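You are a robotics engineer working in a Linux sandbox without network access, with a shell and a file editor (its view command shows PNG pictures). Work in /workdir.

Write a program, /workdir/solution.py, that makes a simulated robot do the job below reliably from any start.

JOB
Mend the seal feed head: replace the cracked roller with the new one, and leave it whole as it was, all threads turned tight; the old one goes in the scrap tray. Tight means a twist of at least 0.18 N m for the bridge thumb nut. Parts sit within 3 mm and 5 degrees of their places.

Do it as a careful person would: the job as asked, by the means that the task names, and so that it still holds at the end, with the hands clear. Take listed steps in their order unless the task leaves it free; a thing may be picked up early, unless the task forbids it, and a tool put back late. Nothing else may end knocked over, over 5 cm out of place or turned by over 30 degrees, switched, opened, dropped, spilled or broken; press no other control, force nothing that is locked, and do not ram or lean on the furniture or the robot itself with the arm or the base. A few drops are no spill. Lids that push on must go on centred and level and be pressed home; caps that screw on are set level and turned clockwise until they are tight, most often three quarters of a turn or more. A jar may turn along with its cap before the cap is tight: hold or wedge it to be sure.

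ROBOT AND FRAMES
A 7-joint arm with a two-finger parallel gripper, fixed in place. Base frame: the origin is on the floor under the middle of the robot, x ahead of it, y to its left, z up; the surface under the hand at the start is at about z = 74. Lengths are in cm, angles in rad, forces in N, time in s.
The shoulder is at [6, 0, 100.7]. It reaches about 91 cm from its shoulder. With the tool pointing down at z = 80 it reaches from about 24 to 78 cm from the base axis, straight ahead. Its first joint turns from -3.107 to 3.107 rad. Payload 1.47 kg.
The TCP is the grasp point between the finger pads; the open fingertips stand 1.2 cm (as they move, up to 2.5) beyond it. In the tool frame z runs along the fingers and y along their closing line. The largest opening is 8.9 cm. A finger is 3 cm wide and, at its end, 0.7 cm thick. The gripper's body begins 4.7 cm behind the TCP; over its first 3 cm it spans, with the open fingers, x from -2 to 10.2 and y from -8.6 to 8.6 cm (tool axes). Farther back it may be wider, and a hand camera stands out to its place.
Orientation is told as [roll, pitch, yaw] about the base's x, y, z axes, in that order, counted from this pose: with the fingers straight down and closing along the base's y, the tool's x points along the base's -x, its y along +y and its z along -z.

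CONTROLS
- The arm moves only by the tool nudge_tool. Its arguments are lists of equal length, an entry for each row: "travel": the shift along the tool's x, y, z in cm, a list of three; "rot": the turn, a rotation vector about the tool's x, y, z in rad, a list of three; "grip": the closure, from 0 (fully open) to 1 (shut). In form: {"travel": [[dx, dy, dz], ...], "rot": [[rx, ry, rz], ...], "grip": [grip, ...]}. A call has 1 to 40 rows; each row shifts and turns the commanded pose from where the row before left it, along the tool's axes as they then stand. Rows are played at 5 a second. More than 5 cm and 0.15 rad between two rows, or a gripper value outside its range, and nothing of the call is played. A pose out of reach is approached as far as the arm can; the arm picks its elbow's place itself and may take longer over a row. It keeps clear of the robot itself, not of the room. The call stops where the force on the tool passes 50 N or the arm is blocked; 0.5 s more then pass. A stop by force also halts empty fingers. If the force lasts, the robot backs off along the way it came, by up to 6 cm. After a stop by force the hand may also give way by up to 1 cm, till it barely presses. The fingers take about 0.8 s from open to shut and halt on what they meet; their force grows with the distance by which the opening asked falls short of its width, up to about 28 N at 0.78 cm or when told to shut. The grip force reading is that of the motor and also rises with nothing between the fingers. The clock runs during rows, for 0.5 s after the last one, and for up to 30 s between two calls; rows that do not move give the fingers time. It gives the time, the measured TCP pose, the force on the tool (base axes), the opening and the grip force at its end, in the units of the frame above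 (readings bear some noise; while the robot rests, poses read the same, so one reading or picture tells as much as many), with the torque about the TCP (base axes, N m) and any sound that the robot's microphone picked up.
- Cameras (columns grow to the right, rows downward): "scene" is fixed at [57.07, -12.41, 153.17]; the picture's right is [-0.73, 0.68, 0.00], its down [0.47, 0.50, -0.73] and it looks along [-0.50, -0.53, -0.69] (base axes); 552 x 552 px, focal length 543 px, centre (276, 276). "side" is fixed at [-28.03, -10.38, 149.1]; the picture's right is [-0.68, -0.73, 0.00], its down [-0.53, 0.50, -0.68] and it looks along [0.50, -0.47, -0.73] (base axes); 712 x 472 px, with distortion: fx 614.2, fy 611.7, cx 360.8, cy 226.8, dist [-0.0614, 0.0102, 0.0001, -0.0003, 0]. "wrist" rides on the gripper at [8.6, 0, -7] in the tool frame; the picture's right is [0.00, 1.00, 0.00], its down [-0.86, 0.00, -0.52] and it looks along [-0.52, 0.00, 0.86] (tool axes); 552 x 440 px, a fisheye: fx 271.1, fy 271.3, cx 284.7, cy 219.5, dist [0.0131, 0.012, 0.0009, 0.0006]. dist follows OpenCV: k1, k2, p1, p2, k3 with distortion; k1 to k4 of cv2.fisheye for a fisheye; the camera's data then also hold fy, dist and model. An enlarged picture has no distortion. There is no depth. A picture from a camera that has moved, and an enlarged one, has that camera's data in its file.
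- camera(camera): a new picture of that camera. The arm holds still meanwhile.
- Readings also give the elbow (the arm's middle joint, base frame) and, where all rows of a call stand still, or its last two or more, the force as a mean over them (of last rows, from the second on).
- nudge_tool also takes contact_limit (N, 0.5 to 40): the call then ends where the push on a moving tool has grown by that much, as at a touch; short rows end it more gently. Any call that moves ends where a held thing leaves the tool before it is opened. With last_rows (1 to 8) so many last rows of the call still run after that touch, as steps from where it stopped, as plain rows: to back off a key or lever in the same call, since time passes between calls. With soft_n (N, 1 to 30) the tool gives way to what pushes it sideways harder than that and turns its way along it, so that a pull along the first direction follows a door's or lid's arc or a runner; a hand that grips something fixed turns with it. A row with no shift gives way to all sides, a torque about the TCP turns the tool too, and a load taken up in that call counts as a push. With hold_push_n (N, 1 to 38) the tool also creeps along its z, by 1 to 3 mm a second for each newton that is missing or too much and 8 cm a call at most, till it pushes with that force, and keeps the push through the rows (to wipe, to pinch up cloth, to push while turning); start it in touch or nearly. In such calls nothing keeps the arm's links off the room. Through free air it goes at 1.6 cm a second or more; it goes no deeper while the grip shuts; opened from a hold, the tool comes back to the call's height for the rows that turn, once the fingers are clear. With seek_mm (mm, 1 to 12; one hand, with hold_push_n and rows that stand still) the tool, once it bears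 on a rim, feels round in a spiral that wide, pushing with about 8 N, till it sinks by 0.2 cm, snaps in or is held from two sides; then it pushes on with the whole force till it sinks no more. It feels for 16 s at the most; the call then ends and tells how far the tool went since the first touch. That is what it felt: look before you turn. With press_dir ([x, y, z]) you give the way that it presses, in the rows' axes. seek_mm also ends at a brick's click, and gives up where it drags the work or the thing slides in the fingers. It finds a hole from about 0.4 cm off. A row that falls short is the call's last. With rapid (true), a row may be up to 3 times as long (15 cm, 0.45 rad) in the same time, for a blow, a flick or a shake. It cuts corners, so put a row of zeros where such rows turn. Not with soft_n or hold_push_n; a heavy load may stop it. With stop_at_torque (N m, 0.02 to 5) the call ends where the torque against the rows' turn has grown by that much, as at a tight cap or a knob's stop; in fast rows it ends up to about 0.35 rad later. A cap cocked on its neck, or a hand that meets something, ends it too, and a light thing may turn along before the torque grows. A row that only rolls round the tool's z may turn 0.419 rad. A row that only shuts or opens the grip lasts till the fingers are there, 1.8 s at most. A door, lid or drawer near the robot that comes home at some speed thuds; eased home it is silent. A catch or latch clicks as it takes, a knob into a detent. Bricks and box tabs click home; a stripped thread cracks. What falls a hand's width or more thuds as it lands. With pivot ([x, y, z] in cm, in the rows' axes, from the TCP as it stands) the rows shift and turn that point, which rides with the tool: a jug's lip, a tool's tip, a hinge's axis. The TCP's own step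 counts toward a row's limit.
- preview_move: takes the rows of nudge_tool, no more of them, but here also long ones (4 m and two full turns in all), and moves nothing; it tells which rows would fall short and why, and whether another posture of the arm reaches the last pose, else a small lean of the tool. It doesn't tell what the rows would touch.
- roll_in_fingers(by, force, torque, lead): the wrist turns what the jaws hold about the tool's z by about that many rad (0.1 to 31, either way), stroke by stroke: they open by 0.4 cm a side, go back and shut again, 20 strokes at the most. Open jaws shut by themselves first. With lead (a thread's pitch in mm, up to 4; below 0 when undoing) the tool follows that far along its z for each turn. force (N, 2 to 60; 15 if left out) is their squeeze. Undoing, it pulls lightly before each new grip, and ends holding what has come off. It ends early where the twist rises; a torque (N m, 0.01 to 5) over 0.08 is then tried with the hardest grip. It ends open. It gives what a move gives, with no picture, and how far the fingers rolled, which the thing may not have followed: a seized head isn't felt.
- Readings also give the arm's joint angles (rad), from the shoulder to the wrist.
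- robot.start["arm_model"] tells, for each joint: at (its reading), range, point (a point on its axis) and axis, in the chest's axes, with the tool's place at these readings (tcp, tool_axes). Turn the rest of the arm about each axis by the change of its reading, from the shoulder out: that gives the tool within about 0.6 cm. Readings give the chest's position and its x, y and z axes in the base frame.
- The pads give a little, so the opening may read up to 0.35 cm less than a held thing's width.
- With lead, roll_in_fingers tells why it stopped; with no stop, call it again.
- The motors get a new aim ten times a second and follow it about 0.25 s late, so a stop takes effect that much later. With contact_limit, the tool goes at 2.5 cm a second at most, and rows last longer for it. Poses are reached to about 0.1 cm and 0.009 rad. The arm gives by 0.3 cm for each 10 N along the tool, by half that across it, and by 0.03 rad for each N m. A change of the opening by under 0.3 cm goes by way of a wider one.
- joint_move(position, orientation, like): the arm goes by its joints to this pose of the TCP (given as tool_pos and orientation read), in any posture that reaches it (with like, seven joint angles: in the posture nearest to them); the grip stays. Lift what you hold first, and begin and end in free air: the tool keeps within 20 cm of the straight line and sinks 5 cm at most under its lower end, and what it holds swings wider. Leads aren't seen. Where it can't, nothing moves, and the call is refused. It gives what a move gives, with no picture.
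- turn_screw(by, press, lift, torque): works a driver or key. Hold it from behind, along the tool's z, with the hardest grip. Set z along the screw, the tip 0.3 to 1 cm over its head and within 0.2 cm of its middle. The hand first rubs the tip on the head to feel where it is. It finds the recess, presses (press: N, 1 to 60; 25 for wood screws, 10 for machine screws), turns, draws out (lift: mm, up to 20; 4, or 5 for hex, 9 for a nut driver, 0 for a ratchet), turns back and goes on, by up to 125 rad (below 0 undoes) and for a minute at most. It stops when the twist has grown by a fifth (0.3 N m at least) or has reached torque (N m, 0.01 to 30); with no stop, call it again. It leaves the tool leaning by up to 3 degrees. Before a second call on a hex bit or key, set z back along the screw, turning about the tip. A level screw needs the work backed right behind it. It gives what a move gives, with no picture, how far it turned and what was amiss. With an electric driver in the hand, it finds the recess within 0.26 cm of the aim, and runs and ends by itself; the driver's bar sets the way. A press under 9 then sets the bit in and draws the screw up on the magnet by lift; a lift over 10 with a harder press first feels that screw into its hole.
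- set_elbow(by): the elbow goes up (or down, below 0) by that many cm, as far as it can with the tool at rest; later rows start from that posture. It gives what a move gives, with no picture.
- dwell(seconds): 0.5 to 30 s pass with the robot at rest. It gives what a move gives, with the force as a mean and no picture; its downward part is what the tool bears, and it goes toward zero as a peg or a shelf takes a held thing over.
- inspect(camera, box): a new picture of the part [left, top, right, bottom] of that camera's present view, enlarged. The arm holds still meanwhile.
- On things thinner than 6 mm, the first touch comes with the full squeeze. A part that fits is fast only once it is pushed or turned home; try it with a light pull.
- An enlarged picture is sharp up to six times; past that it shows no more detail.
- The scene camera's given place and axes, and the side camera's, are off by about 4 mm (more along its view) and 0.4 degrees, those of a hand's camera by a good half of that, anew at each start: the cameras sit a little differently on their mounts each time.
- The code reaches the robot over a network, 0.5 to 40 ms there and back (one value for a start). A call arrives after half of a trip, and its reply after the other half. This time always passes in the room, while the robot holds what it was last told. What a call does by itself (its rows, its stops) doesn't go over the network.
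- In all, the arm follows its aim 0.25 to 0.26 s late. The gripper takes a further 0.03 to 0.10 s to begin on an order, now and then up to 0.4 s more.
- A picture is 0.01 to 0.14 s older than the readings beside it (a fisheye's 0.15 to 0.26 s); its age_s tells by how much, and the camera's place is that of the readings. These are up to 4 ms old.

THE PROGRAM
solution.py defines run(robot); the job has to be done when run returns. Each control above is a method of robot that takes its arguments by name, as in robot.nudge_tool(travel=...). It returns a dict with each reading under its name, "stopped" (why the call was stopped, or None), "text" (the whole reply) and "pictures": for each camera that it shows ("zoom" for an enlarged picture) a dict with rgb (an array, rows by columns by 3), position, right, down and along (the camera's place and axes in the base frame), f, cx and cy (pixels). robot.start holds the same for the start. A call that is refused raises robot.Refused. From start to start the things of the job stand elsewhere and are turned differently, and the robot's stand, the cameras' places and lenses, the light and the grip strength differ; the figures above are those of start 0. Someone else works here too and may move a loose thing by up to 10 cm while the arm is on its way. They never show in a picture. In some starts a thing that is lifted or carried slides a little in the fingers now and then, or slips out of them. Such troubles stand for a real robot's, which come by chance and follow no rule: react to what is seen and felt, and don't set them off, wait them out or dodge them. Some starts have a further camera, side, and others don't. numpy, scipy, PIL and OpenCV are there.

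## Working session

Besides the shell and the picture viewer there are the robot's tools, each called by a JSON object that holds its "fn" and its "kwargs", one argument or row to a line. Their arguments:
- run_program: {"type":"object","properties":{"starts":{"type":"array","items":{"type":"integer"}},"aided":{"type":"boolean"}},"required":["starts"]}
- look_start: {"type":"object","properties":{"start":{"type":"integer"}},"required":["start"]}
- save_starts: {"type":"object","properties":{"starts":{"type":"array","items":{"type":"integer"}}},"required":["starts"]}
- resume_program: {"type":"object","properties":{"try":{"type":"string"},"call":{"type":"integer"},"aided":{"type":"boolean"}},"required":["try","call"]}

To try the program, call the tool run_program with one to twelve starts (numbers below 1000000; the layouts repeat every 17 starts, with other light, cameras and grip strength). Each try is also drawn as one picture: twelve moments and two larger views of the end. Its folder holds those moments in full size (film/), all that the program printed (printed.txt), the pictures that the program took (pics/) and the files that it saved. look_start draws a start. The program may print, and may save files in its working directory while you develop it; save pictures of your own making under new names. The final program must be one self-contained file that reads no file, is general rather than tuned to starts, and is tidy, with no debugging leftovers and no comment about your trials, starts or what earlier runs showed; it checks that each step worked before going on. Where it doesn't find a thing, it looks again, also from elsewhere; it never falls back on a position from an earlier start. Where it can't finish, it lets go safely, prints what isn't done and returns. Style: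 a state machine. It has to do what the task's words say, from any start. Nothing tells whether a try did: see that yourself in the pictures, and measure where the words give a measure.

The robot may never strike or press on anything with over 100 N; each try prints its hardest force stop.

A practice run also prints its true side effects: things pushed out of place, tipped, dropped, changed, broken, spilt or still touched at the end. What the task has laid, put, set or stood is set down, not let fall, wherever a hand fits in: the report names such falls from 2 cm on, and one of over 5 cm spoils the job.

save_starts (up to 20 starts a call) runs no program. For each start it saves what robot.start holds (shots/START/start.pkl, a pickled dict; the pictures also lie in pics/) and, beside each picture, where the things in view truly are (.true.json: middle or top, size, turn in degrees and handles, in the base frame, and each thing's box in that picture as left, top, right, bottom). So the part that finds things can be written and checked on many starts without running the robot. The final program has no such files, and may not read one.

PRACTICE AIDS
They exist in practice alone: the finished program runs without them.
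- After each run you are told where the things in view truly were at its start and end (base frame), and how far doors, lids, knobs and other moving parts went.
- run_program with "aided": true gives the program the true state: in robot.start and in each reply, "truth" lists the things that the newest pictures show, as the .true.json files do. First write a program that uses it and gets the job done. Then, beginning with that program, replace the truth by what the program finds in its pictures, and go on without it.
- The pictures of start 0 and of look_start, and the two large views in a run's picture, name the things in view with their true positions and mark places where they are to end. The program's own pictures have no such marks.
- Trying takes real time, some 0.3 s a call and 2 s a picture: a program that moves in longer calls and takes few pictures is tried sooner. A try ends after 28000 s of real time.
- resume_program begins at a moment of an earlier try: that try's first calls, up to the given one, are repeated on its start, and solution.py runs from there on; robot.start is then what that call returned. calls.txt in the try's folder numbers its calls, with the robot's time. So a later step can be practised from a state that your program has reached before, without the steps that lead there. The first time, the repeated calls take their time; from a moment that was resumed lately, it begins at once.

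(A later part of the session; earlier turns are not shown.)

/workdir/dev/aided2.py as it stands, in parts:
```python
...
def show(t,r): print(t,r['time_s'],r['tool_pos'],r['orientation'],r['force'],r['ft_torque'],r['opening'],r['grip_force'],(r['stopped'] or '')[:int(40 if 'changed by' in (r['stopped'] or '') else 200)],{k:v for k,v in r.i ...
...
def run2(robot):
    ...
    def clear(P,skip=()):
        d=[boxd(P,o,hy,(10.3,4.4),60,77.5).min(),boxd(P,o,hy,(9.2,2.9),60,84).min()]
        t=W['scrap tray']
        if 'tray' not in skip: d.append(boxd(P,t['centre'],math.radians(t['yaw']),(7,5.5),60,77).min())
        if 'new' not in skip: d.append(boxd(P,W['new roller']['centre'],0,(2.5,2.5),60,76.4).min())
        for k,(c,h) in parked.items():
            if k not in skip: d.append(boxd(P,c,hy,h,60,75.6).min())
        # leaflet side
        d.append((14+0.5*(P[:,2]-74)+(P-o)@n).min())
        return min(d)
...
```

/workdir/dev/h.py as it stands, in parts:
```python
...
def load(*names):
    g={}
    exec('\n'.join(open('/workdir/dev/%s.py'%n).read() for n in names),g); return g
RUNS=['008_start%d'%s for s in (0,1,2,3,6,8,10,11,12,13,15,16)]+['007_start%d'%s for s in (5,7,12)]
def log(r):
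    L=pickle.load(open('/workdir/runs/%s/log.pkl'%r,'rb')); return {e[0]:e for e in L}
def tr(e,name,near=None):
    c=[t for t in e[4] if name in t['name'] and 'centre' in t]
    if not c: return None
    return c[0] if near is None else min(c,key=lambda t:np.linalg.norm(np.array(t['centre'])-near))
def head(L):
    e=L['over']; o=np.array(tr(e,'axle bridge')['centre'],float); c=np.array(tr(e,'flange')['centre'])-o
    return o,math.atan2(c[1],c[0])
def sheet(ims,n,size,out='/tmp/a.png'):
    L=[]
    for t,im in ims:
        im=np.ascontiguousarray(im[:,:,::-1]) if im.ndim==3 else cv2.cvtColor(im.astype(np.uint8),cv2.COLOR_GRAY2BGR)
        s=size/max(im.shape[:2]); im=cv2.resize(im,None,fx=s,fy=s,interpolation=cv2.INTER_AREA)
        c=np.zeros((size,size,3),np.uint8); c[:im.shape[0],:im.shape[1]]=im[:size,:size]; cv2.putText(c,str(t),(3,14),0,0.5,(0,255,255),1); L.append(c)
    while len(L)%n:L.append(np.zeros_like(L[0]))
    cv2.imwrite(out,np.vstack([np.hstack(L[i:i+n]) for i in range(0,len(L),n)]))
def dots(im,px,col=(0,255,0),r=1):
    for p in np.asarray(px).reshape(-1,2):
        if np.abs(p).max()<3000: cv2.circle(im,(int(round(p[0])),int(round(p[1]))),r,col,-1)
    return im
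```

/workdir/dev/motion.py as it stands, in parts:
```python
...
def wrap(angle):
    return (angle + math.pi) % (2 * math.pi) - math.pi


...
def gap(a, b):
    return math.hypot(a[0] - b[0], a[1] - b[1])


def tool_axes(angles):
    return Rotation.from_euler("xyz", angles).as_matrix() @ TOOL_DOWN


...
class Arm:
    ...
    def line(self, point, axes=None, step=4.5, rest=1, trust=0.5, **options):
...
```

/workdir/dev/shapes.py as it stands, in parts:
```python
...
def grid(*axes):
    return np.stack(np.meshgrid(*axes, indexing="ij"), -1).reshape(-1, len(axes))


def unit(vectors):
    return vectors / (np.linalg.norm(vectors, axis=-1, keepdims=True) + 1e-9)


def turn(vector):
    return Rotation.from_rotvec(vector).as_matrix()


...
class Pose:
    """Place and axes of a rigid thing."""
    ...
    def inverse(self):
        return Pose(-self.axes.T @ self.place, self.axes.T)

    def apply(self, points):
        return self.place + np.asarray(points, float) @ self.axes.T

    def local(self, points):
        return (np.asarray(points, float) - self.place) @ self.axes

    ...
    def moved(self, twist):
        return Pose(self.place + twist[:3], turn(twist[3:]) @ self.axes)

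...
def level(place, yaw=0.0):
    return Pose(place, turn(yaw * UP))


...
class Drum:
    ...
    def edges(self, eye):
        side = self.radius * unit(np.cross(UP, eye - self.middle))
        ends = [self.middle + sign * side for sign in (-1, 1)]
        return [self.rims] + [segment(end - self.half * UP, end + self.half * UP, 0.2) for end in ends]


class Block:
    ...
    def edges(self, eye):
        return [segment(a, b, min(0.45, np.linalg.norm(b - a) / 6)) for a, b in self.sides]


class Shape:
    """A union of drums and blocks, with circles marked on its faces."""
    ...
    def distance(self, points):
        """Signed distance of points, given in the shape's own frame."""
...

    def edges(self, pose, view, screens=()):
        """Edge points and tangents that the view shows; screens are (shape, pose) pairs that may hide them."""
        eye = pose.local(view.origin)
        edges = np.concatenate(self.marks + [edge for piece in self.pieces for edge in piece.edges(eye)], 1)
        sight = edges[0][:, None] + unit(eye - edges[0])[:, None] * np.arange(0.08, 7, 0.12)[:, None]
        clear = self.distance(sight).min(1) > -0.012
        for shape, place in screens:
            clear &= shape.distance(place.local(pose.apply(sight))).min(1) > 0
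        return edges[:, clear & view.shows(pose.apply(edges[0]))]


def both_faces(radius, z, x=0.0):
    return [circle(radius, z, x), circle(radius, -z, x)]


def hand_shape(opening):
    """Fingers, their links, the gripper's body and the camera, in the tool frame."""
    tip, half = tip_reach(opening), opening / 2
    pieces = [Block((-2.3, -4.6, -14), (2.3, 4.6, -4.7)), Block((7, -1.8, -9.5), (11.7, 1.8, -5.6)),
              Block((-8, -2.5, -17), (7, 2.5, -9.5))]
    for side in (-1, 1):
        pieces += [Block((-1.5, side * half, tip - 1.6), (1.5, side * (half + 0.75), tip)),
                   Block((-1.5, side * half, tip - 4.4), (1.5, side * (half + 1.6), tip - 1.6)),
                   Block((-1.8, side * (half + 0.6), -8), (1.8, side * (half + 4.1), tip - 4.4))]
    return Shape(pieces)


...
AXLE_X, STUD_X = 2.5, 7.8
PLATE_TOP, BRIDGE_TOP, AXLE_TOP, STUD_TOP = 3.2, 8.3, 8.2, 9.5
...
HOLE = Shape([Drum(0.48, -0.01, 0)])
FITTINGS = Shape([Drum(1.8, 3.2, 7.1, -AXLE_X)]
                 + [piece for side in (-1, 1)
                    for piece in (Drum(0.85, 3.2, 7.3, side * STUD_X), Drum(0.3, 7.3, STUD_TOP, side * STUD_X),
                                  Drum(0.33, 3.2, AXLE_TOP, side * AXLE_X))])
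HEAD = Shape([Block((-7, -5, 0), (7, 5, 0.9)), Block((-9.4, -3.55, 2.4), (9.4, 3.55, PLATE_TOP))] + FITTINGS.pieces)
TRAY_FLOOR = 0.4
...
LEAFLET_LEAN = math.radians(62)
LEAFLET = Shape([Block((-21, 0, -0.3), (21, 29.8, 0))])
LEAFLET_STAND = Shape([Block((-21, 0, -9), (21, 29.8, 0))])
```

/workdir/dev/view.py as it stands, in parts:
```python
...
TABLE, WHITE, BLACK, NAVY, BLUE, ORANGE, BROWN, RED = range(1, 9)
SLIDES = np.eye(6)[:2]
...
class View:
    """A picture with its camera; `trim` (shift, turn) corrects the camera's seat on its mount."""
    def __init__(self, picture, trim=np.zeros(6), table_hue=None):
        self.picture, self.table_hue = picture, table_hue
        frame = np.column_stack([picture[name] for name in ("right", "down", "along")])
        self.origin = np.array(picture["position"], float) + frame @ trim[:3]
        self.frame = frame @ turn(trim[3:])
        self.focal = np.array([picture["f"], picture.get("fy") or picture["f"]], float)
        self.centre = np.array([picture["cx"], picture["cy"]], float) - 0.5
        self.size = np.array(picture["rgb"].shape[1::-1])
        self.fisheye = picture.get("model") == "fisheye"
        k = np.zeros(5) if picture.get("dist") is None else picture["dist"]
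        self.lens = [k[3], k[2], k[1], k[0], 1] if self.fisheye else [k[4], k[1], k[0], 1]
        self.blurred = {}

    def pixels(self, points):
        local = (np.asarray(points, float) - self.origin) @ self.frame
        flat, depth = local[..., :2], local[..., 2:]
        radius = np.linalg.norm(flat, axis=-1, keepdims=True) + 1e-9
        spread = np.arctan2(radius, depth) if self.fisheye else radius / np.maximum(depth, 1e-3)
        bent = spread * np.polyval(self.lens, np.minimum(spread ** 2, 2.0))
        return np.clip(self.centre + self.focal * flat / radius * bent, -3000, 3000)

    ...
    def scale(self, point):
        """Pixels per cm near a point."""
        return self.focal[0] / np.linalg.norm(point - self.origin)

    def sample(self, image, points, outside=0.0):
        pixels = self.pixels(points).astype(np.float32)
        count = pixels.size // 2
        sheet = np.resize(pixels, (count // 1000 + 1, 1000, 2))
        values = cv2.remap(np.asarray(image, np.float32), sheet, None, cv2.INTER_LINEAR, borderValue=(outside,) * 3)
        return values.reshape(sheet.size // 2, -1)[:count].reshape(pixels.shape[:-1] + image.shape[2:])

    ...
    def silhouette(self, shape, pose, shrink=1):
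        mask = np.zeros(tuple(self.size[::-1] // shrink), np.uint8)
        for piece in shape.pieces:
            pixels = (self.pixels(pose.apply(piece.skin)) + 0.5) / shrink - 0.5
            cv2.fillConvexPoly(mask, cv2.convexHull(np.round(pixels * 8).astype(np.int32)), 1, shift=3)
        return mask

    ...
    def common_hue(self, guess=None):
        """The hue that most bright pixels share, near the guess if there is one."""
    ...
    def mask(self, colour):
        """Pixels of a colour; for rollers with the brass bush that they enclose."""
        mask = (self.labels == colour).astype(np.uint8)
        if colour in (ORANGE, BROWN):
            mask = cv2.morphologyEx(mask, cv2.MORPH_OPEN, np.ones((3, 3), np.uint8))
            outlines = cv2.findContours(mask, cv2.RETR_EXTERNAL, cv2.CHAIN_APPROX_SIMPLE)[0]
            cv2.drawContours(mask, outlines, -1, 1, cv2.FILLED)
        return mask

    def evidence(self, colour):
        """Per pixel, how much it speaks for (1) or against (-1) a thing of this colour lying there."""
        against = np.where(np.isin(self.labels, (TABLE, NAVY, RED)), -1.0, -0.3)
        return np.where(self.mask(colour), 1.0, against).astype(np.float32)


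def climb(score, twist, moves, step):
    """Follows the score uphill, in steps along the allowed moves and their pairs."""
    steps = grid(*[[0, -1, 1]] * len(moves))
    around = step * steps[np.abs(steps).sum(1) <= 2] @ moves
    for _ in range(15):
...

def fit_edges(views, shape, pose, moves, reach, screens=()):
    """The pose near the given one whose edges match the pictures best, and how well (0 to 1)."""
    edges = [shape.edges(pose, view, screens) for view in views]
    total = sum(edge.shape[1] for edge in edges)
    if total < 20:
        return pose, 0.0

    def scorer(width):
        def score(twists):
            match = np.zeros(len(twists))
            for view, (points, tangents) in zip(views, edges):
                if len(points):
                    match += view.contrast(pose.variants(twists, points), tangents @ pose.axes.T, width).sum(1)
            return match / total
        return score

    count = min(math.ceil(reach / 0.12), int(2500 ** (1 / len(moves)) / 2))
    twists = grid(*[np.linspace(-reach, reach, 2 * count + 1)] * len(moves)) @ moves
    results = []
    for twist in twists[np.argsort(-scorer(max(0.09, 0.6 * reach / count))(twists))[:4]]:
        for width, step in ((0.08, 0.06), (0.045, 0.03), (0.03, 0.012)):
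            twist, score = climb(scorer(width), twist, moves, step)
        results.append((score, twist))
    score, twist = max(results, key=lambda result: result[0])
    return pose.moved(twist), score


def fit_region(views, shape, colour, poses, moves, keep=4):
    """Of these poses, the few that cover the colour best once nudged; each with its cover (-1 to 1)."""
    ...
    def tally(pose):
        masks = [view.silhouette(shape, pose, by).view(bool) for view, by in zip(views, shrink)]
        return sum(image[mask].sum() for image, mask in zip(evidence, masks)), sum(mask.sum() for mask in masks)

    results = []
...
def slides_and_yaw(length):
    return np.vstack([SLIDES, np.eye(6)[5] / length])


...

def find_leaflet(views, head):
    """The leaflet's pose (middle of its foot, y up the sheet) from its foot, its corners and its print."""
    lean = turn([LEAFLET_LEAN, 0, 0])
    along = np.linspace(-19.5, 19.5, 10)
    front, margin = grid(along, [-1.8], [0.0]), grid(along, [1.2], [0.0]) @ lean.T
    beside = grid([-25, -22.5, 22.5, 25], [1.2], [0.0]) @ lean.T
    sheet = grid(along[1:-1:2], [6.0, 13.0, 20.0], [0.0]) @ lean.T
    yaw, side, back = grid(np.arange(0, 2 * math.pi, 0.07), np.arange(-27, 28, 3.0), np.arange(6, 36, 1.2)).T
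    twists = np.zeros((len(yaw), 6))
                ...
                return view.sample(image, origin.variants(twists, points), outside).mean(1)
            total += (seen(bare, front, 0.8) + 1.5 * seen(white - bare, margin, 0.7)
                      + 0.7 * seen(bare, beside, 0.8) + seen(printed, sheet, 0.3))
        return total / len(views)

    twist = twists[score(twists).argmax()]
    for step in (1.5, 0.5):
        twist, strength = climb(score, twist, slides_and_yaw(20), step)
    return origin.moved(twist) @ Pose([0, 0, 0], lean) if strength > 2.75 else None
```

```bash
cd /workdir; sed -i 's/strength > 2.75 else/strength > 3.0 else/' dev/view.py; cat > /tmp/t.py <<'EOF'
import sys,json; sys.path.insert(0,'/workdir/dev')
from h import *
globals().update(load('motion','shapes','view'))
T=pickle.load(open('/workdir/dev/trims.pkl','rb')); rng=np.random.default_rng(0)
spec={'new':('new roller',ROLLER,ORANGE,1.2),'flange':('flange',FLANGE,WHITE,0.6),'bridge':('axle bridge',BRIDGE,BLUE,0.5),'nut0':('nut',NUT,BLACK,0.8),'nut1':('nut',NUT,BLACK,0.8)}
S={}; ims=[]
for r in RUNS:
    L=log(r); h=View(L['over'][1]).common_hue(View(L['scene1'][1]).common_hue())
    for key,(name,sh,col,hh) in spec.items():
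        ref=None
        for tag in ('near','lifted','above','close','in'):
            e=L.get(key+'_'+tag)
            if e is None: continue
            v=View(e[1],T[r],h); t=tr(e,name,e[2]); 
            if t is None: continue
            tool=Pose(e[2],e[3]); scr=[(hand_shape(e[5]),tool)]
            if abs(e[3][2,2])<0.99: continue
            P=level(t['centre'],math.radians(t['yaw'])); t0=time.time()
            if tag=='near':
                P0=P.moved(np.r_[rng.uniform(-1,1,2),0,0,0,rng.uniform(-.1,.1)])
                mv=slides_and_yaw(6) if key=='bridge' else SLIDES
                p,c=fit_region([v],sh,col,[P0],mv,1)[0]; e0=gap(p.place,P.place)
                p,s=fit_edges([v],sh,p,mv,0.7 if key=='bridge' else 0.35,scr)
                S.setdefault(key[:3]+'_near',[]).append([e0,c,*(tool.axes.T@(p.place-P.place))[:2],wrap(p.yaw-P.yaw) if key=='bridge' else 0,s,time.time()-t0])
            else:
                P0=Pose(P.place+tool.axes@[rng.uniform(-.4,.4),0,rng.uniform(-.4,.4)],P.axes)
                mv=np.array([[*tool.axes[:,0],0,0,0],[*tool.axes[:,2],0,0,0]])
                p,s=fit_edges([v],sh,P0,mv,0.9,scr)
                mv=np.vstack([mv,[*tool.axes[:,1],0,0,0],[0,0,0,*tool.axes[:,1]/sh.radius]])
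                p,s=fit_edges([v],sh,p,mv,0.1,scr)
                g=tool.inverse()@p; q=np.r_[g.place,math.atan2(g.axes[0,2],-g.axes[2,2])]
                if ref is None: ref=q; S.setdefault(key[:3]+'_abs',[]).append([*(tool.axes.T@(p.place-P.place)),q[3],s,time.time()-t0])
                else: S.setdefault(key[:3]+'_rel',[]).append([*(q-ref),s])
            if r==RUNS[2] and tag in('near','close') and key!='nut1': ims.append((key+tag,dots(e[1]['rgb'].copy(),v.pixels(p.apply(sh.edges(p,v,scr)[0])))))
for k in sorted(S): A=np.array(S[k]); print(k,len(A),'mean',A.mean(0).round(2),'sd',A.std(0).round(3),'min',A.min(0).round(2),'max',A.max(0).round(2))
sheet(ims,4,450)
EOF
python3 /tmp/t.py
```

```text
bri_abs 11 mean [-0.02  0.02  0.04  0.01  0.74  0.48] sd [0.08  0.033 0.096 0.018 0.033 0.058] min [-0.13 -0.03 -0.24 -0.    0.64  0.39] max [0.2  0.07 0.13 0.06 0.77 0.64]
bri_near 11 mean [ 1.1   0.85 -0.71 -0.05  0.    0.55  0.61] sd [0.964 0.009 1.228 0.047 0.004 0.174 0.072] min [ 0.05  0.84 -2.98 -0.13 -0.    0.29  0.51] max [2.88 0.87 0.09 0.01 0.01 0.75 0.8 ]
bri_rel 33 mean [ 0.   -0.01 -0.   -0.    0.72] sd [0.071 0.023 0.06  0.004 0.034] min [-0.2  -0.05 -0.23 -0.01  0.62] max [0.3  0.03 0.19 0.02 0.76]
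fla_abs 11 mean [-0.02 -0.02 -0.01 -0.    0.49  0.44] sd [0.054 0.037 0.052 0.007 0.014 0.083] min [-0.12 -0.07 -0.09 -0.01  0.47  0.3 ] max [0.08 0.07 0.1  0.01 0.51 0.59]
fla_near 11 mean [ 0.09  0.79  0.04 -0.04  0.    0.59  0.24] sd [0.039 0.027 0.054 0.056 0.    0.021 0.04 ] min [ 0.02  0.76 -0.07 -0.12  0.    0.55  0.15] max [0.15 0.87 0.12 0.07 0.   0.62 0.3 ]
fla_rel 33 mean [ 0.05  0.   -0.04  0.    0.55] sd [0.117 0.029 0.179 0.031 0.024] min [-0.08 -0.12 -1.02 -0.03  0.47] max [0.66 0.04 0.11 0.17 0.59]
new_abs 11 mean [-0.03  0.01  0.02  0.01  0.66  0.45] sd [0.039 0.056 0.068 0.004 0.006 0.032] min [-0.09 -0.09 -0.04  0.    0.65  0.4 ] max [0.02 0.1  0.21 0.02 0.67 0.5 ]
new_near 11 mean [ 0.08  0.93  0.04 -0.    0.    0.57  0.23] sd [0.042 0.016 0.067 0.046 0.    0.018 0.023] min [ 0.02  0.89 -0.03 -0.08  0.    0.54  0.2 ] max [0.17 0.95 0.21 0.08 0.   0.6  0.28]
new_rel 33 mean [ 0.28 -1.18  1.14 -0.    0.57] sd [0.883 3.765 3.657 0.004 0.189] min [ -0.06 -14.87  -0.05  -0.01   0.  ] max [ 3.78  0.04 13.63  0.    0.7 ]
nut_abs 22 mean [-0.04  0.01  0.03 -0.03  0.66  0.38] sd [0.063 0.03  0.066 0.013 0.154 0.104] min [-0.14 -0.06 -0.05 -0.06  0.    0.07] max [0.11 0.07 0.17 0.   0.74 0.62]
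nut_near 21 mean [ 0.09  0.66  0.01 -0.05  0.    0.55  0.21] sd [0.052 0.029 0.062 0.04  0.    0.026 0.02 ] min [ 0.02  0.63 -0.09 -0.14  0.    0.51  0.16] max [0.22 0.74 0.15 0.02 0.   0.6  0.24]
nut_rel 65 mean [1.83 0.03 0.33 0.   0.65] sd [8.685 0.14  1.607 0.012 0.149] min [-0.17 -0.07 -0.91 -0.02  0.  ] max [54.97  0.79  8.31  0.05  0.74]
```

View /tmp/a.png

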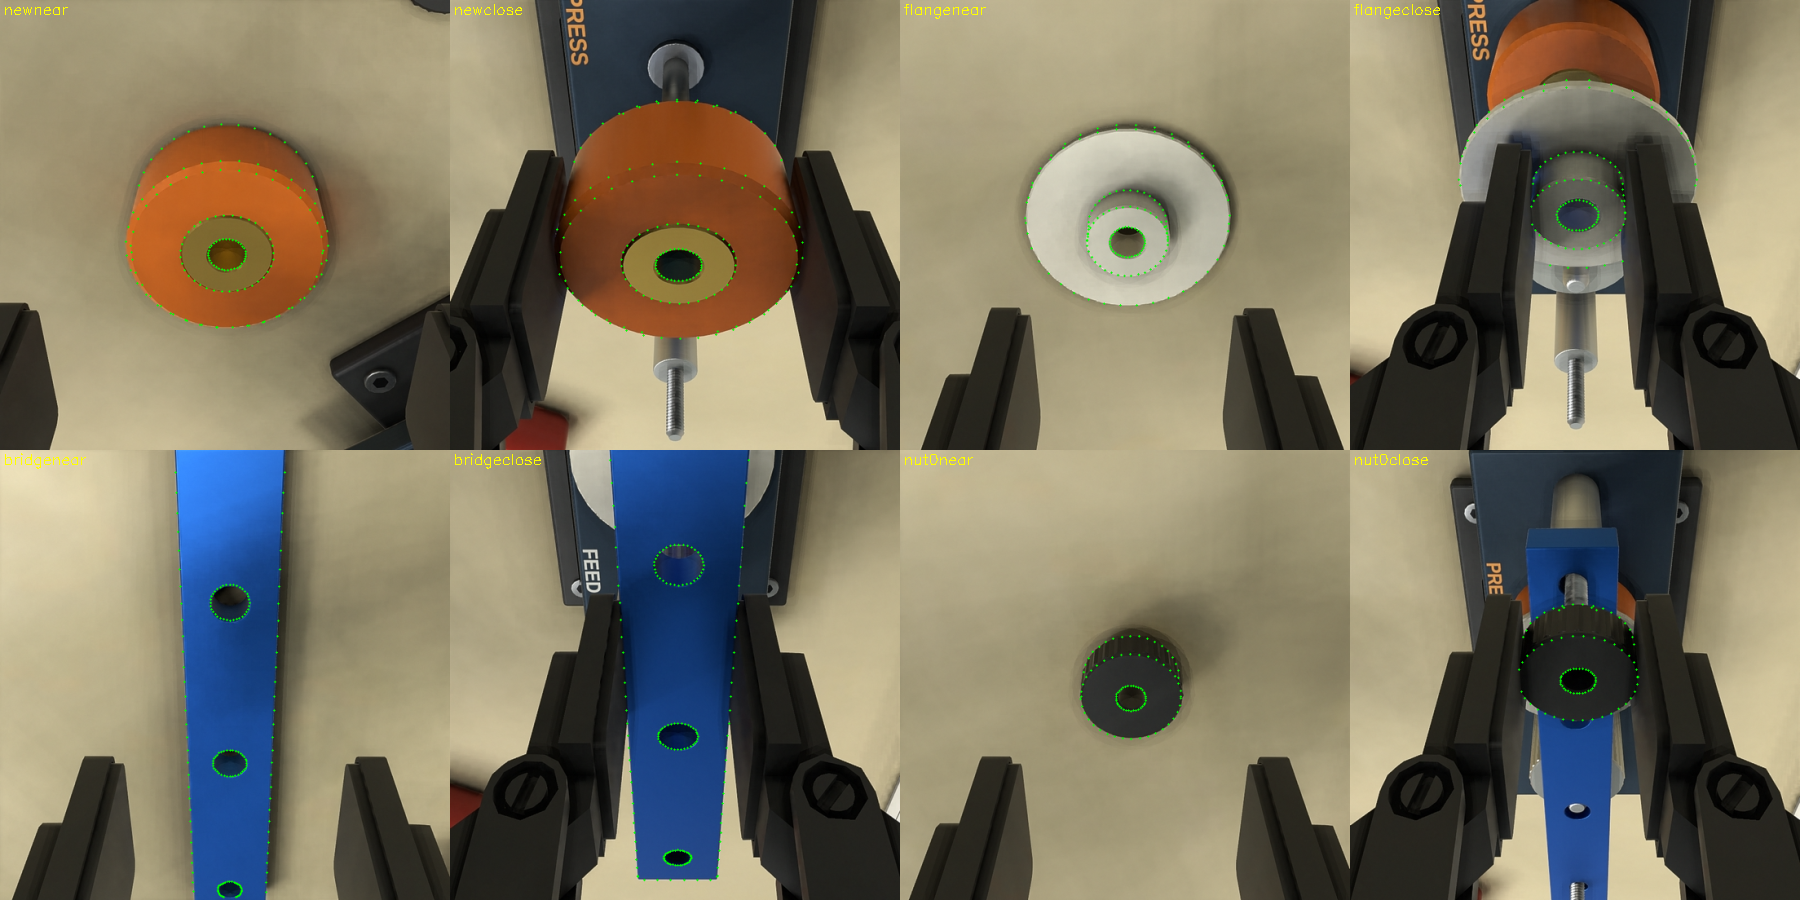

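```bash
cd /workdir; cat > /tmp/t.py <<'EOF'
import sys,json; sys.path.insert(0,'/workdir/dev')
from h import *
globals().update(load('motion','shapes','view'))
ims=[]
for s,cam in ((13,'scene'),(4,'scene'),(3,'scene'),(12,'scene'),(0,'side'),(13,'side')):
    st=pickle.load(open(f'shots/{s}/start.pkl','rb')); v=View(st['pictures'][cam]); tool=Pose(st['tool_pos'],tool_axes(st['orientation']))
    c=v.pixels(tool.apply([0,0,-10])); k=4; im=cv2.resize(v.picture['rgb'],None,fx=k,fy=k,interpolation=cv2.INTER_CUBIC)
    for b in hand_shape(8.9).pieces:
        for p,q in b.sides:
            a=(v.pixels(tool.apply([p,q]))+0.5)*k; cv2.line(im,tuple(a[0].astype(int)),tuple(a[1].astype(int)),(0,255,0),1)
    im=cv2.copyMakeBorder(im,600,600,600,600,0); x,y=(c*k+600).astype(int); ims.append(((s,(tool.axes.T@unit(v.origin-tool.place)).round(1)),im[y-480:y+480,x-480:x+480]))
sheet(ims,3,560)
m=st['arm_model']; print({k:np.round(v,2).tolist() for k,v in m.items()})
EOF
python3 /tmp/t.py
```

```text
Traceback (most recent call last):
  File "/tmp/t.py", line 13, in <module>
    m=st['arm_model']; print({k:np.round(v,2).tolist() for k,v in m.items()})
                                ~~~~~~~~^^^^^
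numpy._core._exceptions._UFuncOutputCastingError: Cannot cast ufunc 'multiply' output from dtype('float64') to dtype('bool') with casting rule 'same_kind'
```

View /tmp/a.png

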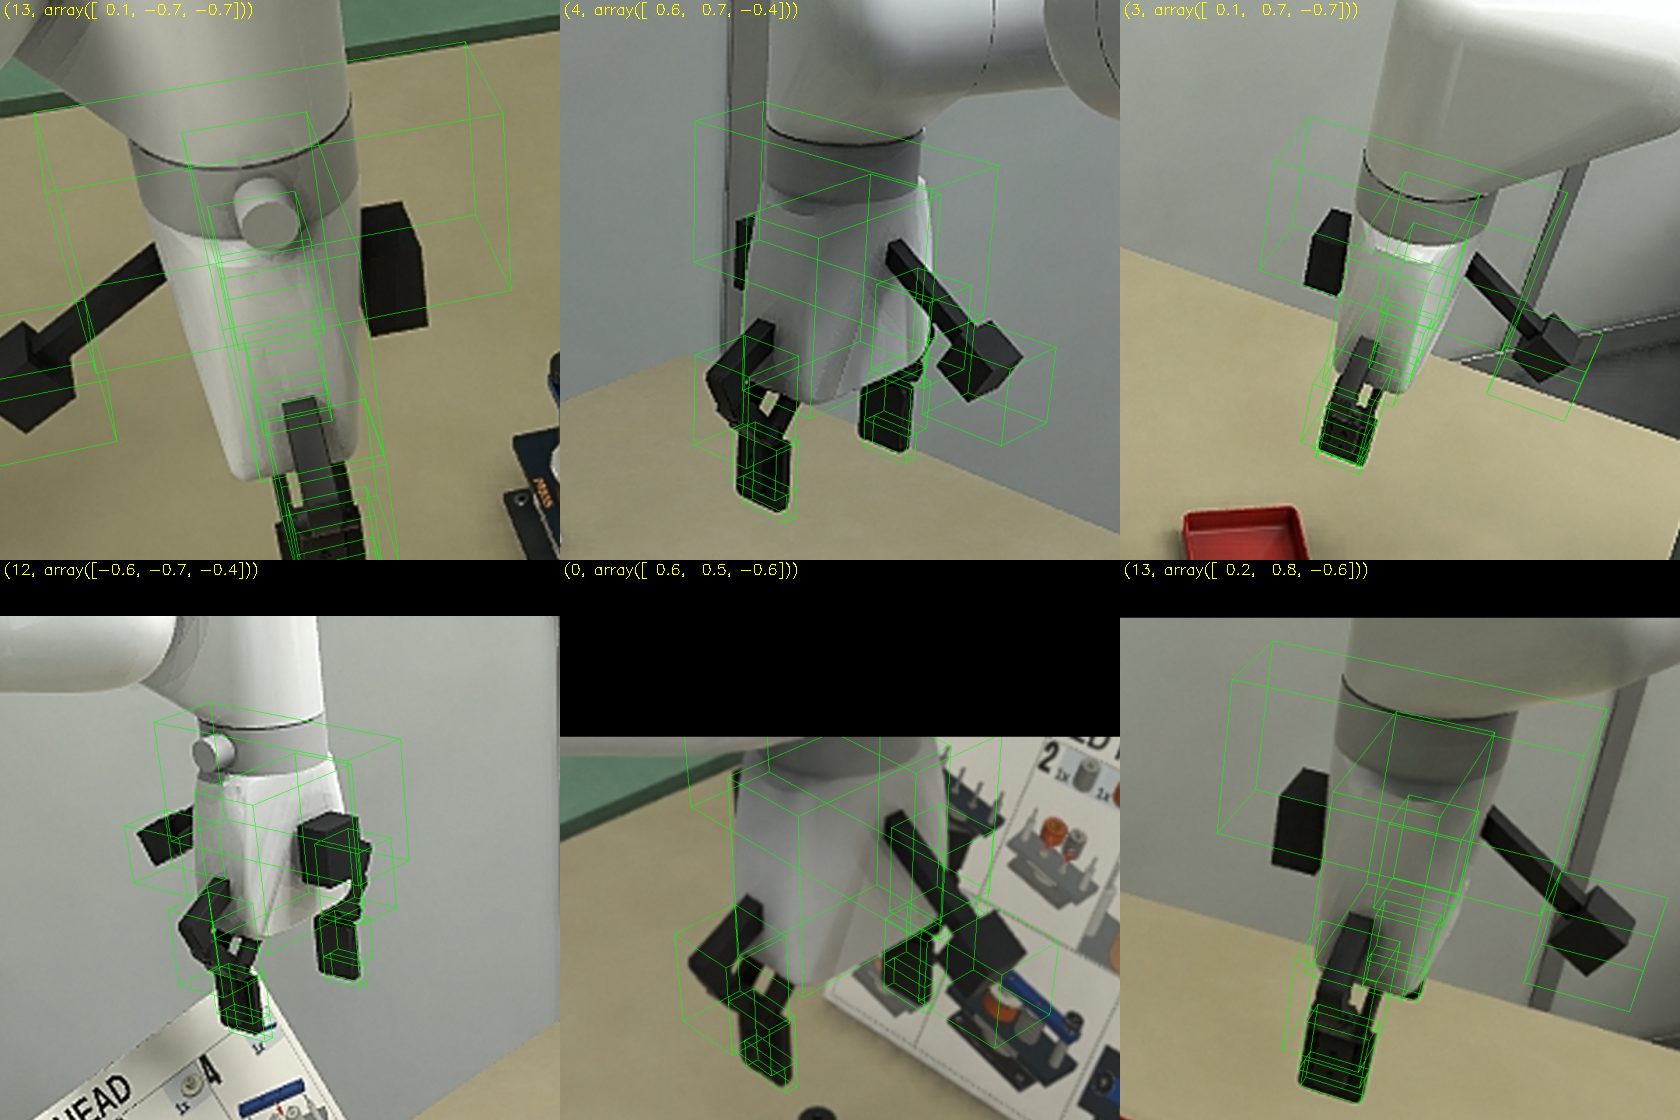

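```bash
cd /workdir; cat > dev/head.py <<'EOF'
"""Mends the seal feed head: swaps its cracked press roller for the new one.

The head is found in the room cameras and measured with the hand camera. Nuts, bridge and flange come off and
are laid aside, the cracked roller goes in the scrap tray, and the new roller, flange, bridge and nuts go on.
Lengths are in cm, angles in rad, forces in N.
"""
import math
from dataclasses import dataclass
from enum import Enum, auto
from functools import cached_property

import cv2
import numpy as np
from scipy.optimize import least_squares
from scipy.spatial.transform import Rotation

UP = np.array([0.0, 0.0, 1.0])
TOOL_DOWN = np.diag([-1.0, 1.0, -1.0])
FULL_OPENING = 8.9


def wrap(angle):
    return (angle + math.pi) % (2 * math.pi) - math.pi


def heading(angle):
    return np.array([math.cos(angle), math.sin(angle), 0.0])


def at(point, z):
    return np.array([point[0], point[1], z], float)


def gap(a, b):
    return math.hypot(a[0] - b[0], a[1] - b[1])


def gap_to_path(points, start, end):
    """Level distance of points from the straight path between two places."""
    offsets, span = (points - start)[..., :2], (end - start)[:2]
    share = np.clip(offsets @ span / (span @ span + 1e-9), 0, 1)
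    return np.linalg.norm(offsets - share[..., None] * span, axis=-1)


def tool_axes(angles):
    return Rotation.from_euler("xyz", angles).as_matrix() @ TOOL_DOWN


def tool_angles(axes):
    return Rotation.from_matrix(axes @ TOOL_DOWN).as_euler("xyz")


def upright(yaw):
    return tool_axes([0.0, 0.0, yaw])


def tip_reach(opening):
    """How far the fingertips stand beyond the TCP."""
    return float(np.interp(opening, [0, 1.8, 2.7, 3.6, 4.4, 5.3, 6.2, 7.6, 8.9],
                           [2.45, 2.54, 2.52, 2.47, 2.40, 2.25, 2.07, 1.70, 1.25]))


def closure(opening):
    return float(np.clip(1 - opening / FULL_OPENING, 0, 1))
EOF
python3 - <<'EOF'
s=open('/workdir/dev/shapes.py').read()
s=s.replace('''    pieces = [Block((-2.3, -4.6, -14), (2.3, 4.6, -4.7)), Block((7, -1.8, -9.5), (11.7, 1.8, -5.6)),
              Block((-8, -2.5, -17), (7, 2.5, -9.5))]''','''    pieces = [Block((-2.4, -5.2, -9), (2.4, 5.2, -4.7)), Block((-4.2, -5.5, -22), (4.2, 5.5, -9)),
              Block((-6.2, -2, -14), (8.5, 2, -9)), Block((7.3, -1.8, -10.5), (11.7, 1.8, -5.8))]''')
s=s.replace('''def both_faces(''','''def separation(shape, pose, other, place):
    """The gap between two placed shapes; below zero where they overlap."""
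    return min(shape.distance(pose.local(place.apply(other.skin))).min(),
               other.distance(place.local(pose.apply(shape.skin))).min())


def both_faces(''')
s=s.replace('''HEAD = Shape([Block((-7, -5, 0), (7, 5, 0.9)), Block((-9.4, -3.55, 2.4), (9.4, 3.55, PLATE_TOP))] + FITTINGS.pieces)''','''BASE = Shape([Block((-7, -5, 0), (7, 5, 0.9))])
PLATE = Shape([Block((-9.4, -3.55, 2.4), (9.4, 3.55, PLATE_TOP))])
HEAD = Shape(BASE.pieces + PLATE.pieces + FITTINGS.pieces)''')
s=s.replace('''LEAFLET = Shape([Block((-21, 0, -0.3), (21, 29.8, 0))])
LEAFLET_STAND = Shape([Block((-21, 0, -9), (21, 29.8, 0))])''','''LEAFLET = Shape([Block((-22, 0, -7), (22, 30, 0))])''')
open('/workdir/dev/shapes.py','w').write(s)

s=open('/workdir/dev/view.py').read()
s=s.replace('''    def evidence(self, colour):
        """Per pixel, how much it speaks for (1) or against (-1) a thing of this colour lying there."""
        against = np.where(np.isin(self.labels, (TABLE, NAVY, RED)), -1.0, -0.3)
        return np.where(self.mask(colour), 1.0, against).astype(np.float32)
''','''    def evidence(self, colour):
        """Per pixel, how much it speaks for (1) or against (-1) a thing of this colour lying there."""
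        against = np.where(np.isin(self.labels, (TABLE, NAVY, RED)), -1.0, -0.3)
        return (np.where(self.mask(colour), 1.0, against) * ~self.hidden).astype(np.float32)

    def hide(self, mask, colours=None):
        """Leaves a part of the picture, or some colours in it, out of account."""
        mask = cv2.dilate(mask, np.ones((5, 5), np.uint8)).astype(bool)
        self.hidden = self.hidden | (mask if colours is None else mask & np.isin(self.labels, colours))
''')
s=s.replace('''            cv2.drawContours(mask, outlines, -1, 1, cv2.FILLED)
        return mask
''','''            cv2.drawContours(mask, outlines, -1, 1, cv2.FILLED)
        return mask * ~self.hidden
''')
s=s.replace('''        self.blurred = {}

    def pixels''','''        self.hidden = np.zeros(picture["rgb"].shape[:2], bool)
        self.blurred = {}

    def pixels''')
s=s.replace('''        return sum(image[mask].sum() for image, mask in zip(evidence, masks)), sum(mask.sum() for mask in masks)
''','''        inside = np.concatenate([image[mask] for image, mask in zip(evidence, masks)])
        return inside.sum(), np.count_nonzero(inside)
''')
s=s.replace('''def find_leaflet(''','''def find_holes(view, bridge):
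    """The bridge's two axle holes (pale tips ringed with blue), in order along it; None if they don't show."""
    cells = grid(np.arange(-7, 7, 0.05), np.arange(-3, 3, 0.05), [0.0])
    points = bridge.apply(cells).reshape(280, 120, 3)
    hues = view.sample(view.hues, points)
    span = np.hypot(*np.mgrid[-16:17, -16:17]) * 0.05
    tip, ring = span < 0.22, (span > 0.55) & (span < 0.8)
    strength = cv2.filter2D(np.clip(hues[..., 1] - hues[..., 0], 0, 0.8), -1, ring / ring.sum() - tip / tip.sum())
    peaks = (strength > 0.45) & (strength == cv2.dilate(strength, np.ones((21, 21), np.uint8)))
    tips = list(zip(strength[peaks], points[peaks]))
    pairs = [(a[0] + b[0], a[1], b[1]) for i, a in enumerate(tips) for b in tips[i + 1:]
             if abs(gap(a[1], b[1]) - 2 * AXLE_X) < 0.6]
    if not pairs:
        return None
    best = max(pairs, key=lambda pair: pair[0])
    return np.array([fit_edges([view], HOLE, Pose(tip), SLIDES, 0.12)[0].place for tip in best[1:]])


def find_leaflet(''')
open('/workdir/dev/view.py','w').write(s)
EOF
cat > dev/arm.py <<'EOF'


# ---------------------------------------------------------------- the arm and its cameras

class Arm:
    """Moves the tool by rows, and keeps track of the commanded pose that rows start from."""

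    WRIST_BACK, WRIST_ASIDE = 24.7, 7.6

    def __init__(self, robot):
        self.robot = robot
        self.read(robot.start, 1.0)
        self.grip = closure(self.opening)
        joints = np.array(robot.start["arm_model"]["point"])
        self.shoulder = np.array(robot.start["chest position"]) + joints[1]
        self.upper, self.fore = np.linalg.norm(joints[3] - joints[1]), np.linalg.norm(joints[5] - joints[3])

    def read(self, reply, trust):
        """Takes in a reply; `trust` is how far the measured pose corrects the commanded one."""
        self.reply, self.opening, self.joints = reply, reply["opening"], reply["joint angles"]
        self.pose = Pose(reply["tool_pos"], tool_axes(reply["orientation"]))
        self.at_rest = False
        if trust >= 1 or reply["stopped"] or np.linalg.norm(self.pose.place - self.aim.place) > 0.5:
            self.aim = self.pose
        else:
            lag = Rotation.from_matrix(self.aim.axes.T @ self.pose.axes).as_rotvec()
            share = 1.0 if np.linalg.norm(lag) > 0.04 else trust / 2
            self.aim = Pose(self.aim.place + trust * (self.pose.place - self.aim.place),
                            self.aim.axes @ turn(share * lag))
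        return reply

    def bearing(self, point):
        return math.atan2(point[1] - self.shoulder[1], point[0] - self.shoulder[0])

    def wrist_angle(self, pose):
        """The last joint's angle at this pose, roughly."""
        return wrap(self.bearing(pose.place) - pose.yaw)

    def with_wrist(self, place, angle):
        """The upright pose at a place that has the last joint at this angle."""
        return Pose(place, upright(self.bearing(place) + math.pi - angle))

    def wrist(self, pose):
        along = pose.axes[:, 2]
        back = pose.place - self.WRIST_BACK * along
        inward = self.shoulder - back
        return back + self.WRIST_ASIDE * unit(inward - (inward @ along) * along)

    def slack(self, pose):
        """How much reach is left at this pose."""
        return self.upper + self.fore - np.linalg.norm(self.wrist(pose) - self.shoulder)

    def within_reach(self, pose):
        for _ in range(60):
            if self.slack(pose) < 0.8:
                pose = Pose(pose.place - 0.5 * heading(self.bearing(pose.place)), pose.axes)
        return pose

    def forearm(self, pose):
        """Points along the wrist and forearm at this pose, elbow up."""
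        wrist = self.wrist(pose)
        span = np.linalg.norm(wrist - self.shoulder)
        out = (wrist - self.shoulder) / span
        along = (self.upper ** 2 - self.fore ** 2 + span ** 2) / (2 * span)
        rise = math.sqrt(max(self.upper ** 2 - along ** 2, 0))
        elbow = self.shoulder + along * out + rise * unit(UP - out[2] * out)
        return np.vstack([pose.apply([0, 0, -self.WRIST_BACK]), np.linspace(wrist, elbow, 6)])

    def rows(self, steps, trust=0.5, **options):
        """Plays rows, each a shift and a turn along the tool's axes."""
        steps = np.array(steps, float)
        for step in steps:
            self.aim = self.aim @ Pose(step[:3], turn(step[3:]))
        return self.read(self.robot.nudge_tool(travel=steps[:, :3].tolist(), rot=steps[:, 3:].tolist(),
                                               grip=[self.grip] * len(steps), **options), trust)

    def steps_to(self, goal, step, twist=0.145):
        """Rows along the straight line to a pose, turning the way that the last joint allows."""
        shift, first = goal.place - self.aim.place, tool_angles(self.aim.axes)
        change = tool_angles(goal.axes) - first
        change[2] = wrap(change[2])
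        wrist = self.joints[6] + wrap(self.bearing(goal.place) - self.bearing(self.aim.place)) - change[2]
        if abs(wrist) > 3.6 and abs(change[2]) > 0.3:
            change[2] += math.copysign(2 * math.pi, wrist)
        count = max(1, math.ceil(np.linalg.norm(shift) / step), math.ceil(np.abs(change).sum() / twist))
        axes = [tool_axes(first + change * i / count) for i in range(count + 1)]
        return [np.r_[before.T @ shift / count, Rotation.from_matrix(before.T @ after).as_rotvec()]
                for before, after in zip(axes, axes[1:])]

    def line(self, goal, step=4.5, **options):
        steps = self.steps_to(goal, step) + [np.zeros(6)] * ("contact_limit" not in options)
        for i in range(0, len(steps), 40):
            if self.rows(steps[i:i + 40], 0.5 if i + 40 >= len(steps) else 0.0, **options)["stopped"]:
                break
        return self.reply

    def roll(self, angle, trust=0.0, **options):
        """Turns about the tool's own axis; above zero is clockwise seen from above."""
        count = max(1, math.ceil(abs(angle) / 0.4))
        return self.rows([[0, 0, 0, 0, 0, angle / count]] * count + [np.zeros(6)] * (count > 1), trust, **options)

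    def set_grip(self, grip):
        self.grip = grip
        return self.rows([np.zeros(6)], 0.0)

    def rest(self):
        if not self.at_rest:
            self.read(self.robot.dwell(seconds=0.5), 0.0)
            self.at_rest = True

    def can_reach(self, goal):
        """Asks the robot whether the straight line to a pose can be followed."""
        steps = np.array(self.steps_to(goal, 8, 0.4))
        reply = self.robot.preview_move(travel=steps[:, :3].tolist(), rot=steps[:, 3:].tolist(),
                                        grip=[self.grip] * len(steps))
        return "short" not in reply["text"]


class Eyes:
    """Takes pictures and keeps what is known of the cameras."""

    def __init__(self, robot, arm):
        self.robot, self.arm = robot, arm
        self.trim = np.zeros(6)
        self.hand_camera = robot.start["pictures"]["wrist"]
        self.first_pose = arm.pose
        self.room_cameras = [name for name in robot.start["pictures"] if name != "wrist"]
        self.table_hues = {}

    def view(self, camera, picture, wide=True):
        view = View(picture, self.trim * (camera == "wrist"))
        if wide:
            self.table_hues[camera] = view.common_hue(self.table_hues.get(camera, self.table_hues.get("scene")))
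        view.table_hue = self.table_hues[camera]
        view.screens = [(hand_shape(self.arm.opening), self.arm.pose)]
        view.hide(view.silhouette(*view.screens[0]), (TABLE, WHITE, BLACK, 0))
        return view

    def wide(self, camera="wrist"):
        self.arm.rest()
        return self.view(camera, self.robot.camera(camera=camera)["pictures"][camera])

    def room(self):
        return [self.wide(camera) for camera in self.room_cameras]

    def close_up(self, points, margin):
        """An enlarged picture from the hand camera that holds these points, with a margin in cm."""
        self.arm.rest()
        camera = View(self.hand_camera, self.trim)
        points = (self.first_pose @ self.arm.pose.inverse()).apply(points)
        pixels = camera.pixels(points)
        low, high = pixels.min(0), pixels.max(0)
        half = int(np.clip((high - low).max() / 2 + margin * camera.scale(points.mean(0)), 60, 190))
        x, y = (int(value) for value in np.clip((low + high) / 2, half, camera.size - half))
        reply = self.robot.inspect(camera="wrist", box=[x - half, y - half, x + half, y + half])
        return self.view("wrist", reply["pictures"]["zoom"], wide=False)
EOF
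python3 - <<'EOF'
s=open('/workdir/dev/view.py').read()
s=s.replace("def fit_edges(views, shape, pose, moves, reach, screens=()):","def fit_edges(views, shape, pose, moves, reach):").replace("shape.edges(pose, view, screens) for view","shape.edges(pose, view) for view")
s=s.replace("        self.blurred = {}\n\n    def pixels","        self.screens = []\n        self.blurred = {}\n\n    def pixels")
open('/workdir/dev/view.py','w').write(s)
s=open('/workdir/dev/shapes.py').read()
s=s.replace('''def edges(self, pose, view, screens=()):
        """Edge points and tangents that the view shows; screens are (shape, pose) pairs that may hide them."""''','''def edges(self, pose, view):
        """The edge points and tangents that a view shows, unhidden by the shape itself and by the view's screens."""''').replace("for shape, place in screens:","for shape, place in view.screens:")
open('/workdir/dev/shapes.py','w').write(s)
EOF
cat > dev/t_prev.py <<'EOF'
def run(robot):
    a=Arm(robot)
    a.line(Pose(at(a.pose.place,110),a.pose.axes))
    def prev(goal):
        steps=np.array(a.steps_to(goal,8,0.4)); r=robot.preview_move(travel=steps[:, :3].tolist(), rot=steps[:, 3:].tolist(),grip=[0.]*len(steps)); return r
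    b=a.bearing(a.pose.place)
    r=prev(a.with_wrist(at(a.shoulder+50*heading(b),90),0)); print(r)
    r=prev(a.with_wrist(at(a.shoulder+90*heading(b),90),0)); print(r)
    a.line(a.with_wrist(at(a.shoulder+50*heading(b),110),0))
    for R in (40,55,68):
      for pitch in (1.1,-0.6):
        out=''
        for q in np.arange(-3,3.1,0.5):
            g=Pose(at(a.shoulder+R*heading(b),78),tool_axes([0,pitch,b+math.pi-q])); t=prev(g)['text']
            out+=' %.1f:%s/%d'%(q,'F' if 'fall short' in t or 'falls short' in t else 'ok',a.slack(g))
            if R==40 and q==0: print(t[:400])
        print(R,pitch,out)
EOF
cat dev/head.py dev/shapes.py dev/view.py dev/arm.py dev/t_prev.py > solution.py
```

```text
(no output)
```

{"fn": "run_program", "kwargs": {
  "starts": [0],
  "aided": true
}}

```text
start 0: the program ran to its end; ended at 7 s after 82 calls; force stops 0; side effects: none; picture: runs/011_start0/film.png
truly, at the start (base frame, cm): new roller middle [5.7, -69.4, 75.2], turned 152.0 degrees; knurled feed roller middle [17.5, -60.0, 79.3], turned -180.0 degrees; guide flange middle [22.5, -60.0, 80.5], turned 180.0 degrees; axle bridge middle [20.0, -60.0, 81.8], turned -180.0 degrees; bridge thumb nut middle [27.8, -60.0, 83.1], turned -180.0 degrees; bridge thumb nut middle [12.2, -60.0, 83.1], turned -180.0 degrees; cracked roller middle [22.5, -60.0, 78.7], turned 180.0 degrees; scrap top [-0.3, -55.0, 74.4], turned 139.0 degrees; scrap tray middle [-0.3, -55.0, 75.5], turned 139.0 degrees; leaflet middle [26.5, -87.8, 87.3], turned -180.0 degrees
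truly, at the end (base frame, cm): new roller middle [5.7, -69.4, 75.2], turned 152.0 degrees; knurled feed roller middle [17.5, -60.0, 79.3], turned -180.0 degrees; guide flange middle [22.5, -60.0, 80.5], turned 180.0 degrees; axle bridge middle [20.0, -60.0, 81.8], turned -180.0 degrees; bridge thumb nut middle [27.8, -60.0, 83.1], turned -180.0 degrees; bridge thumb nut middle [12.2, -60.0, 83.1], turned -180.0 degrees; cracked roller middle [22.5, -60.0, 78.7], turned 180.0 degrees; scrap top [-0.3, -55.0, 74.4], turned 139.0 degrees; scrap tray middle [-0.3, -55.0, 75.5], turned 139.0 degrees
0, 11.0, 3.0], 'yaw': 139.0, 'tilt': 0, 'foot_top_z': [74.0, 77.0]}], 'pictures': {}}
{'stopped': None, 'text': 'would fall short: row 3, 4, 5, 6 (row 3: the arm is stretched; short by 4.1 cm and 0.157 rad; no clear posture reaches the last pose from here)', 'would fall short': 'row 3, 4, 5, 6 (row 3: the arm is stretched; short by 4.1 cm and 0.157 rad; no clear posture reaches the last pose from here)', 'truth': [{'name': 'new roller', 'centre': [5.7, -69.4, 75.2], 'size': [5.0, 5.0, 2.4], 'yaw': 152.0, 'tilt': 0, 'foot_top_z': [74.0, 76.4]}, {'name': 'knurled feed roller', 'centre': [17.5, -60.0, 79.3], 'size': [3.6, 3.4, 3.6], 'yaw': -180.0, 'tilt': 0, 'foot_top_z': [77.5, 81.1]}, {'name': 'guide flange', 'centre': [22.5, -60.0, 80.5], 'size': [5.6, 5.3, 1.2], 'yaw': 180.0, 'tilt': 0, 'foot_top_z': [79.9, 81.1]}, {'name': 'axle bridge', 'centre': [20.0, -60.0, 81.8], 'size': [18.0, 2.4, 1.0], 'yaw': -180.0, 'tilt': 0, 'foot_top_z': [81.3, 82.3]}, {'name': 'bridge thumb nut', 'centre': [27.8, -60.0, 83.1], 'size': [2.6, 2.5, 1.6], 'yaw': -180.0, 'tilt': 0, 'foot_top_z': [82.3, 83.9]}, {'name': 'bridge thumb nut', 'centre': [12.2, -60.0, 83.1], 'size': [2.6, 2.5, 1.6], 'yaw':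 -180.0, 'tilt': 0, 'foot_top_z': [82.3, 83.9]}, {'name': 'cracked roller', 'centre': [22.5, -60.0, 78.7], 'size': [5.0, 5.0, 2.4], 'yaw': 180.0, 'tilt': 0, 'foot_top_z': [77.5, 79.9]}, {'name': 'scrap', 'top': [-0.3, -55.0, 74.4], 'size': [13.4, 10.4], 'yaw': 139.0}, {'name': 'scrap tray', 'centre': [-0.3, -55.0, 75.5], 'size': [14.0, 11.0, 3.0], 'yaw': 139.0, 'tilt': 0, 'foot_top_z': [74.0, 77.0]}], 'pictures': {}}
every row is in reach
40 1.1  -3.0:ok/6 -2.5:ok/9 -2.0:ok/16 -1.5:ok/26 -1.0:ok/36 -0.5:ok/44 0.0:ok/42 0.5:ok/44 1.0:ok/36 1.5:ok/26 2.0:ok/16 2.5:ok/9 3.0:ok/6
every row is in reach
40 -0.6  -3.0:ok/43 -2.5:ok/41 -2.0:ok/35 -1.5:ok/28 -1.0:ok/22 -0.5:ok/18 0.0:ok/17 0.5:ok/18 1.0:ok/22 1.5:ok/28 2.0:ok/35 2.5:ok/41 3.0:ok/43
55 1.1  -3.0:F/-8 -2.5:F/-4 -2.0:ok/3 -1.5:ok/13 -1.0:ok/23 -0.5:ok/30 0.0:ok/30 0.5:ok/30 1.0:ok/23 1.5:ok/13 2.0:ok/3 2.5:F/-4 3.0:F/-8
55 -0.6  -3.0:ok/29 -2.5:ok/26 -2.0:ok/21 -1.5:ok/14 -1.0:ok/8 -0.5:ok/3 0.0:ok/2 0.5:ok/3 1.0:ok/8 1.5:ok/14 2.0:ok/21 2.5:ok/26 3.0:ok/29
68 1.1  -3.0:F/-21 -2.5:F/-17 -2.0:F/-9 -1.5:ok/1 -1.0:ok/11 -0.5:ok/18 0.0:ok/18 0.5:ok/18 1.0:ok/11 1.5:ok/1 2.0:F/-9 2.5:F/-17 3.0:F/-21
68 -0.6  -3.0:ok/16 -2.5:ok/14 -2.0:ok/8 -1.5:ok/2 -1.0:F/-4 -0.5:F/-9 0.0:F/-10 0.5:F/-9 1.0:F/-4 1.5:ok/2 2.0:ok/8 2.5:ok/14 3.0:ok/16
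```

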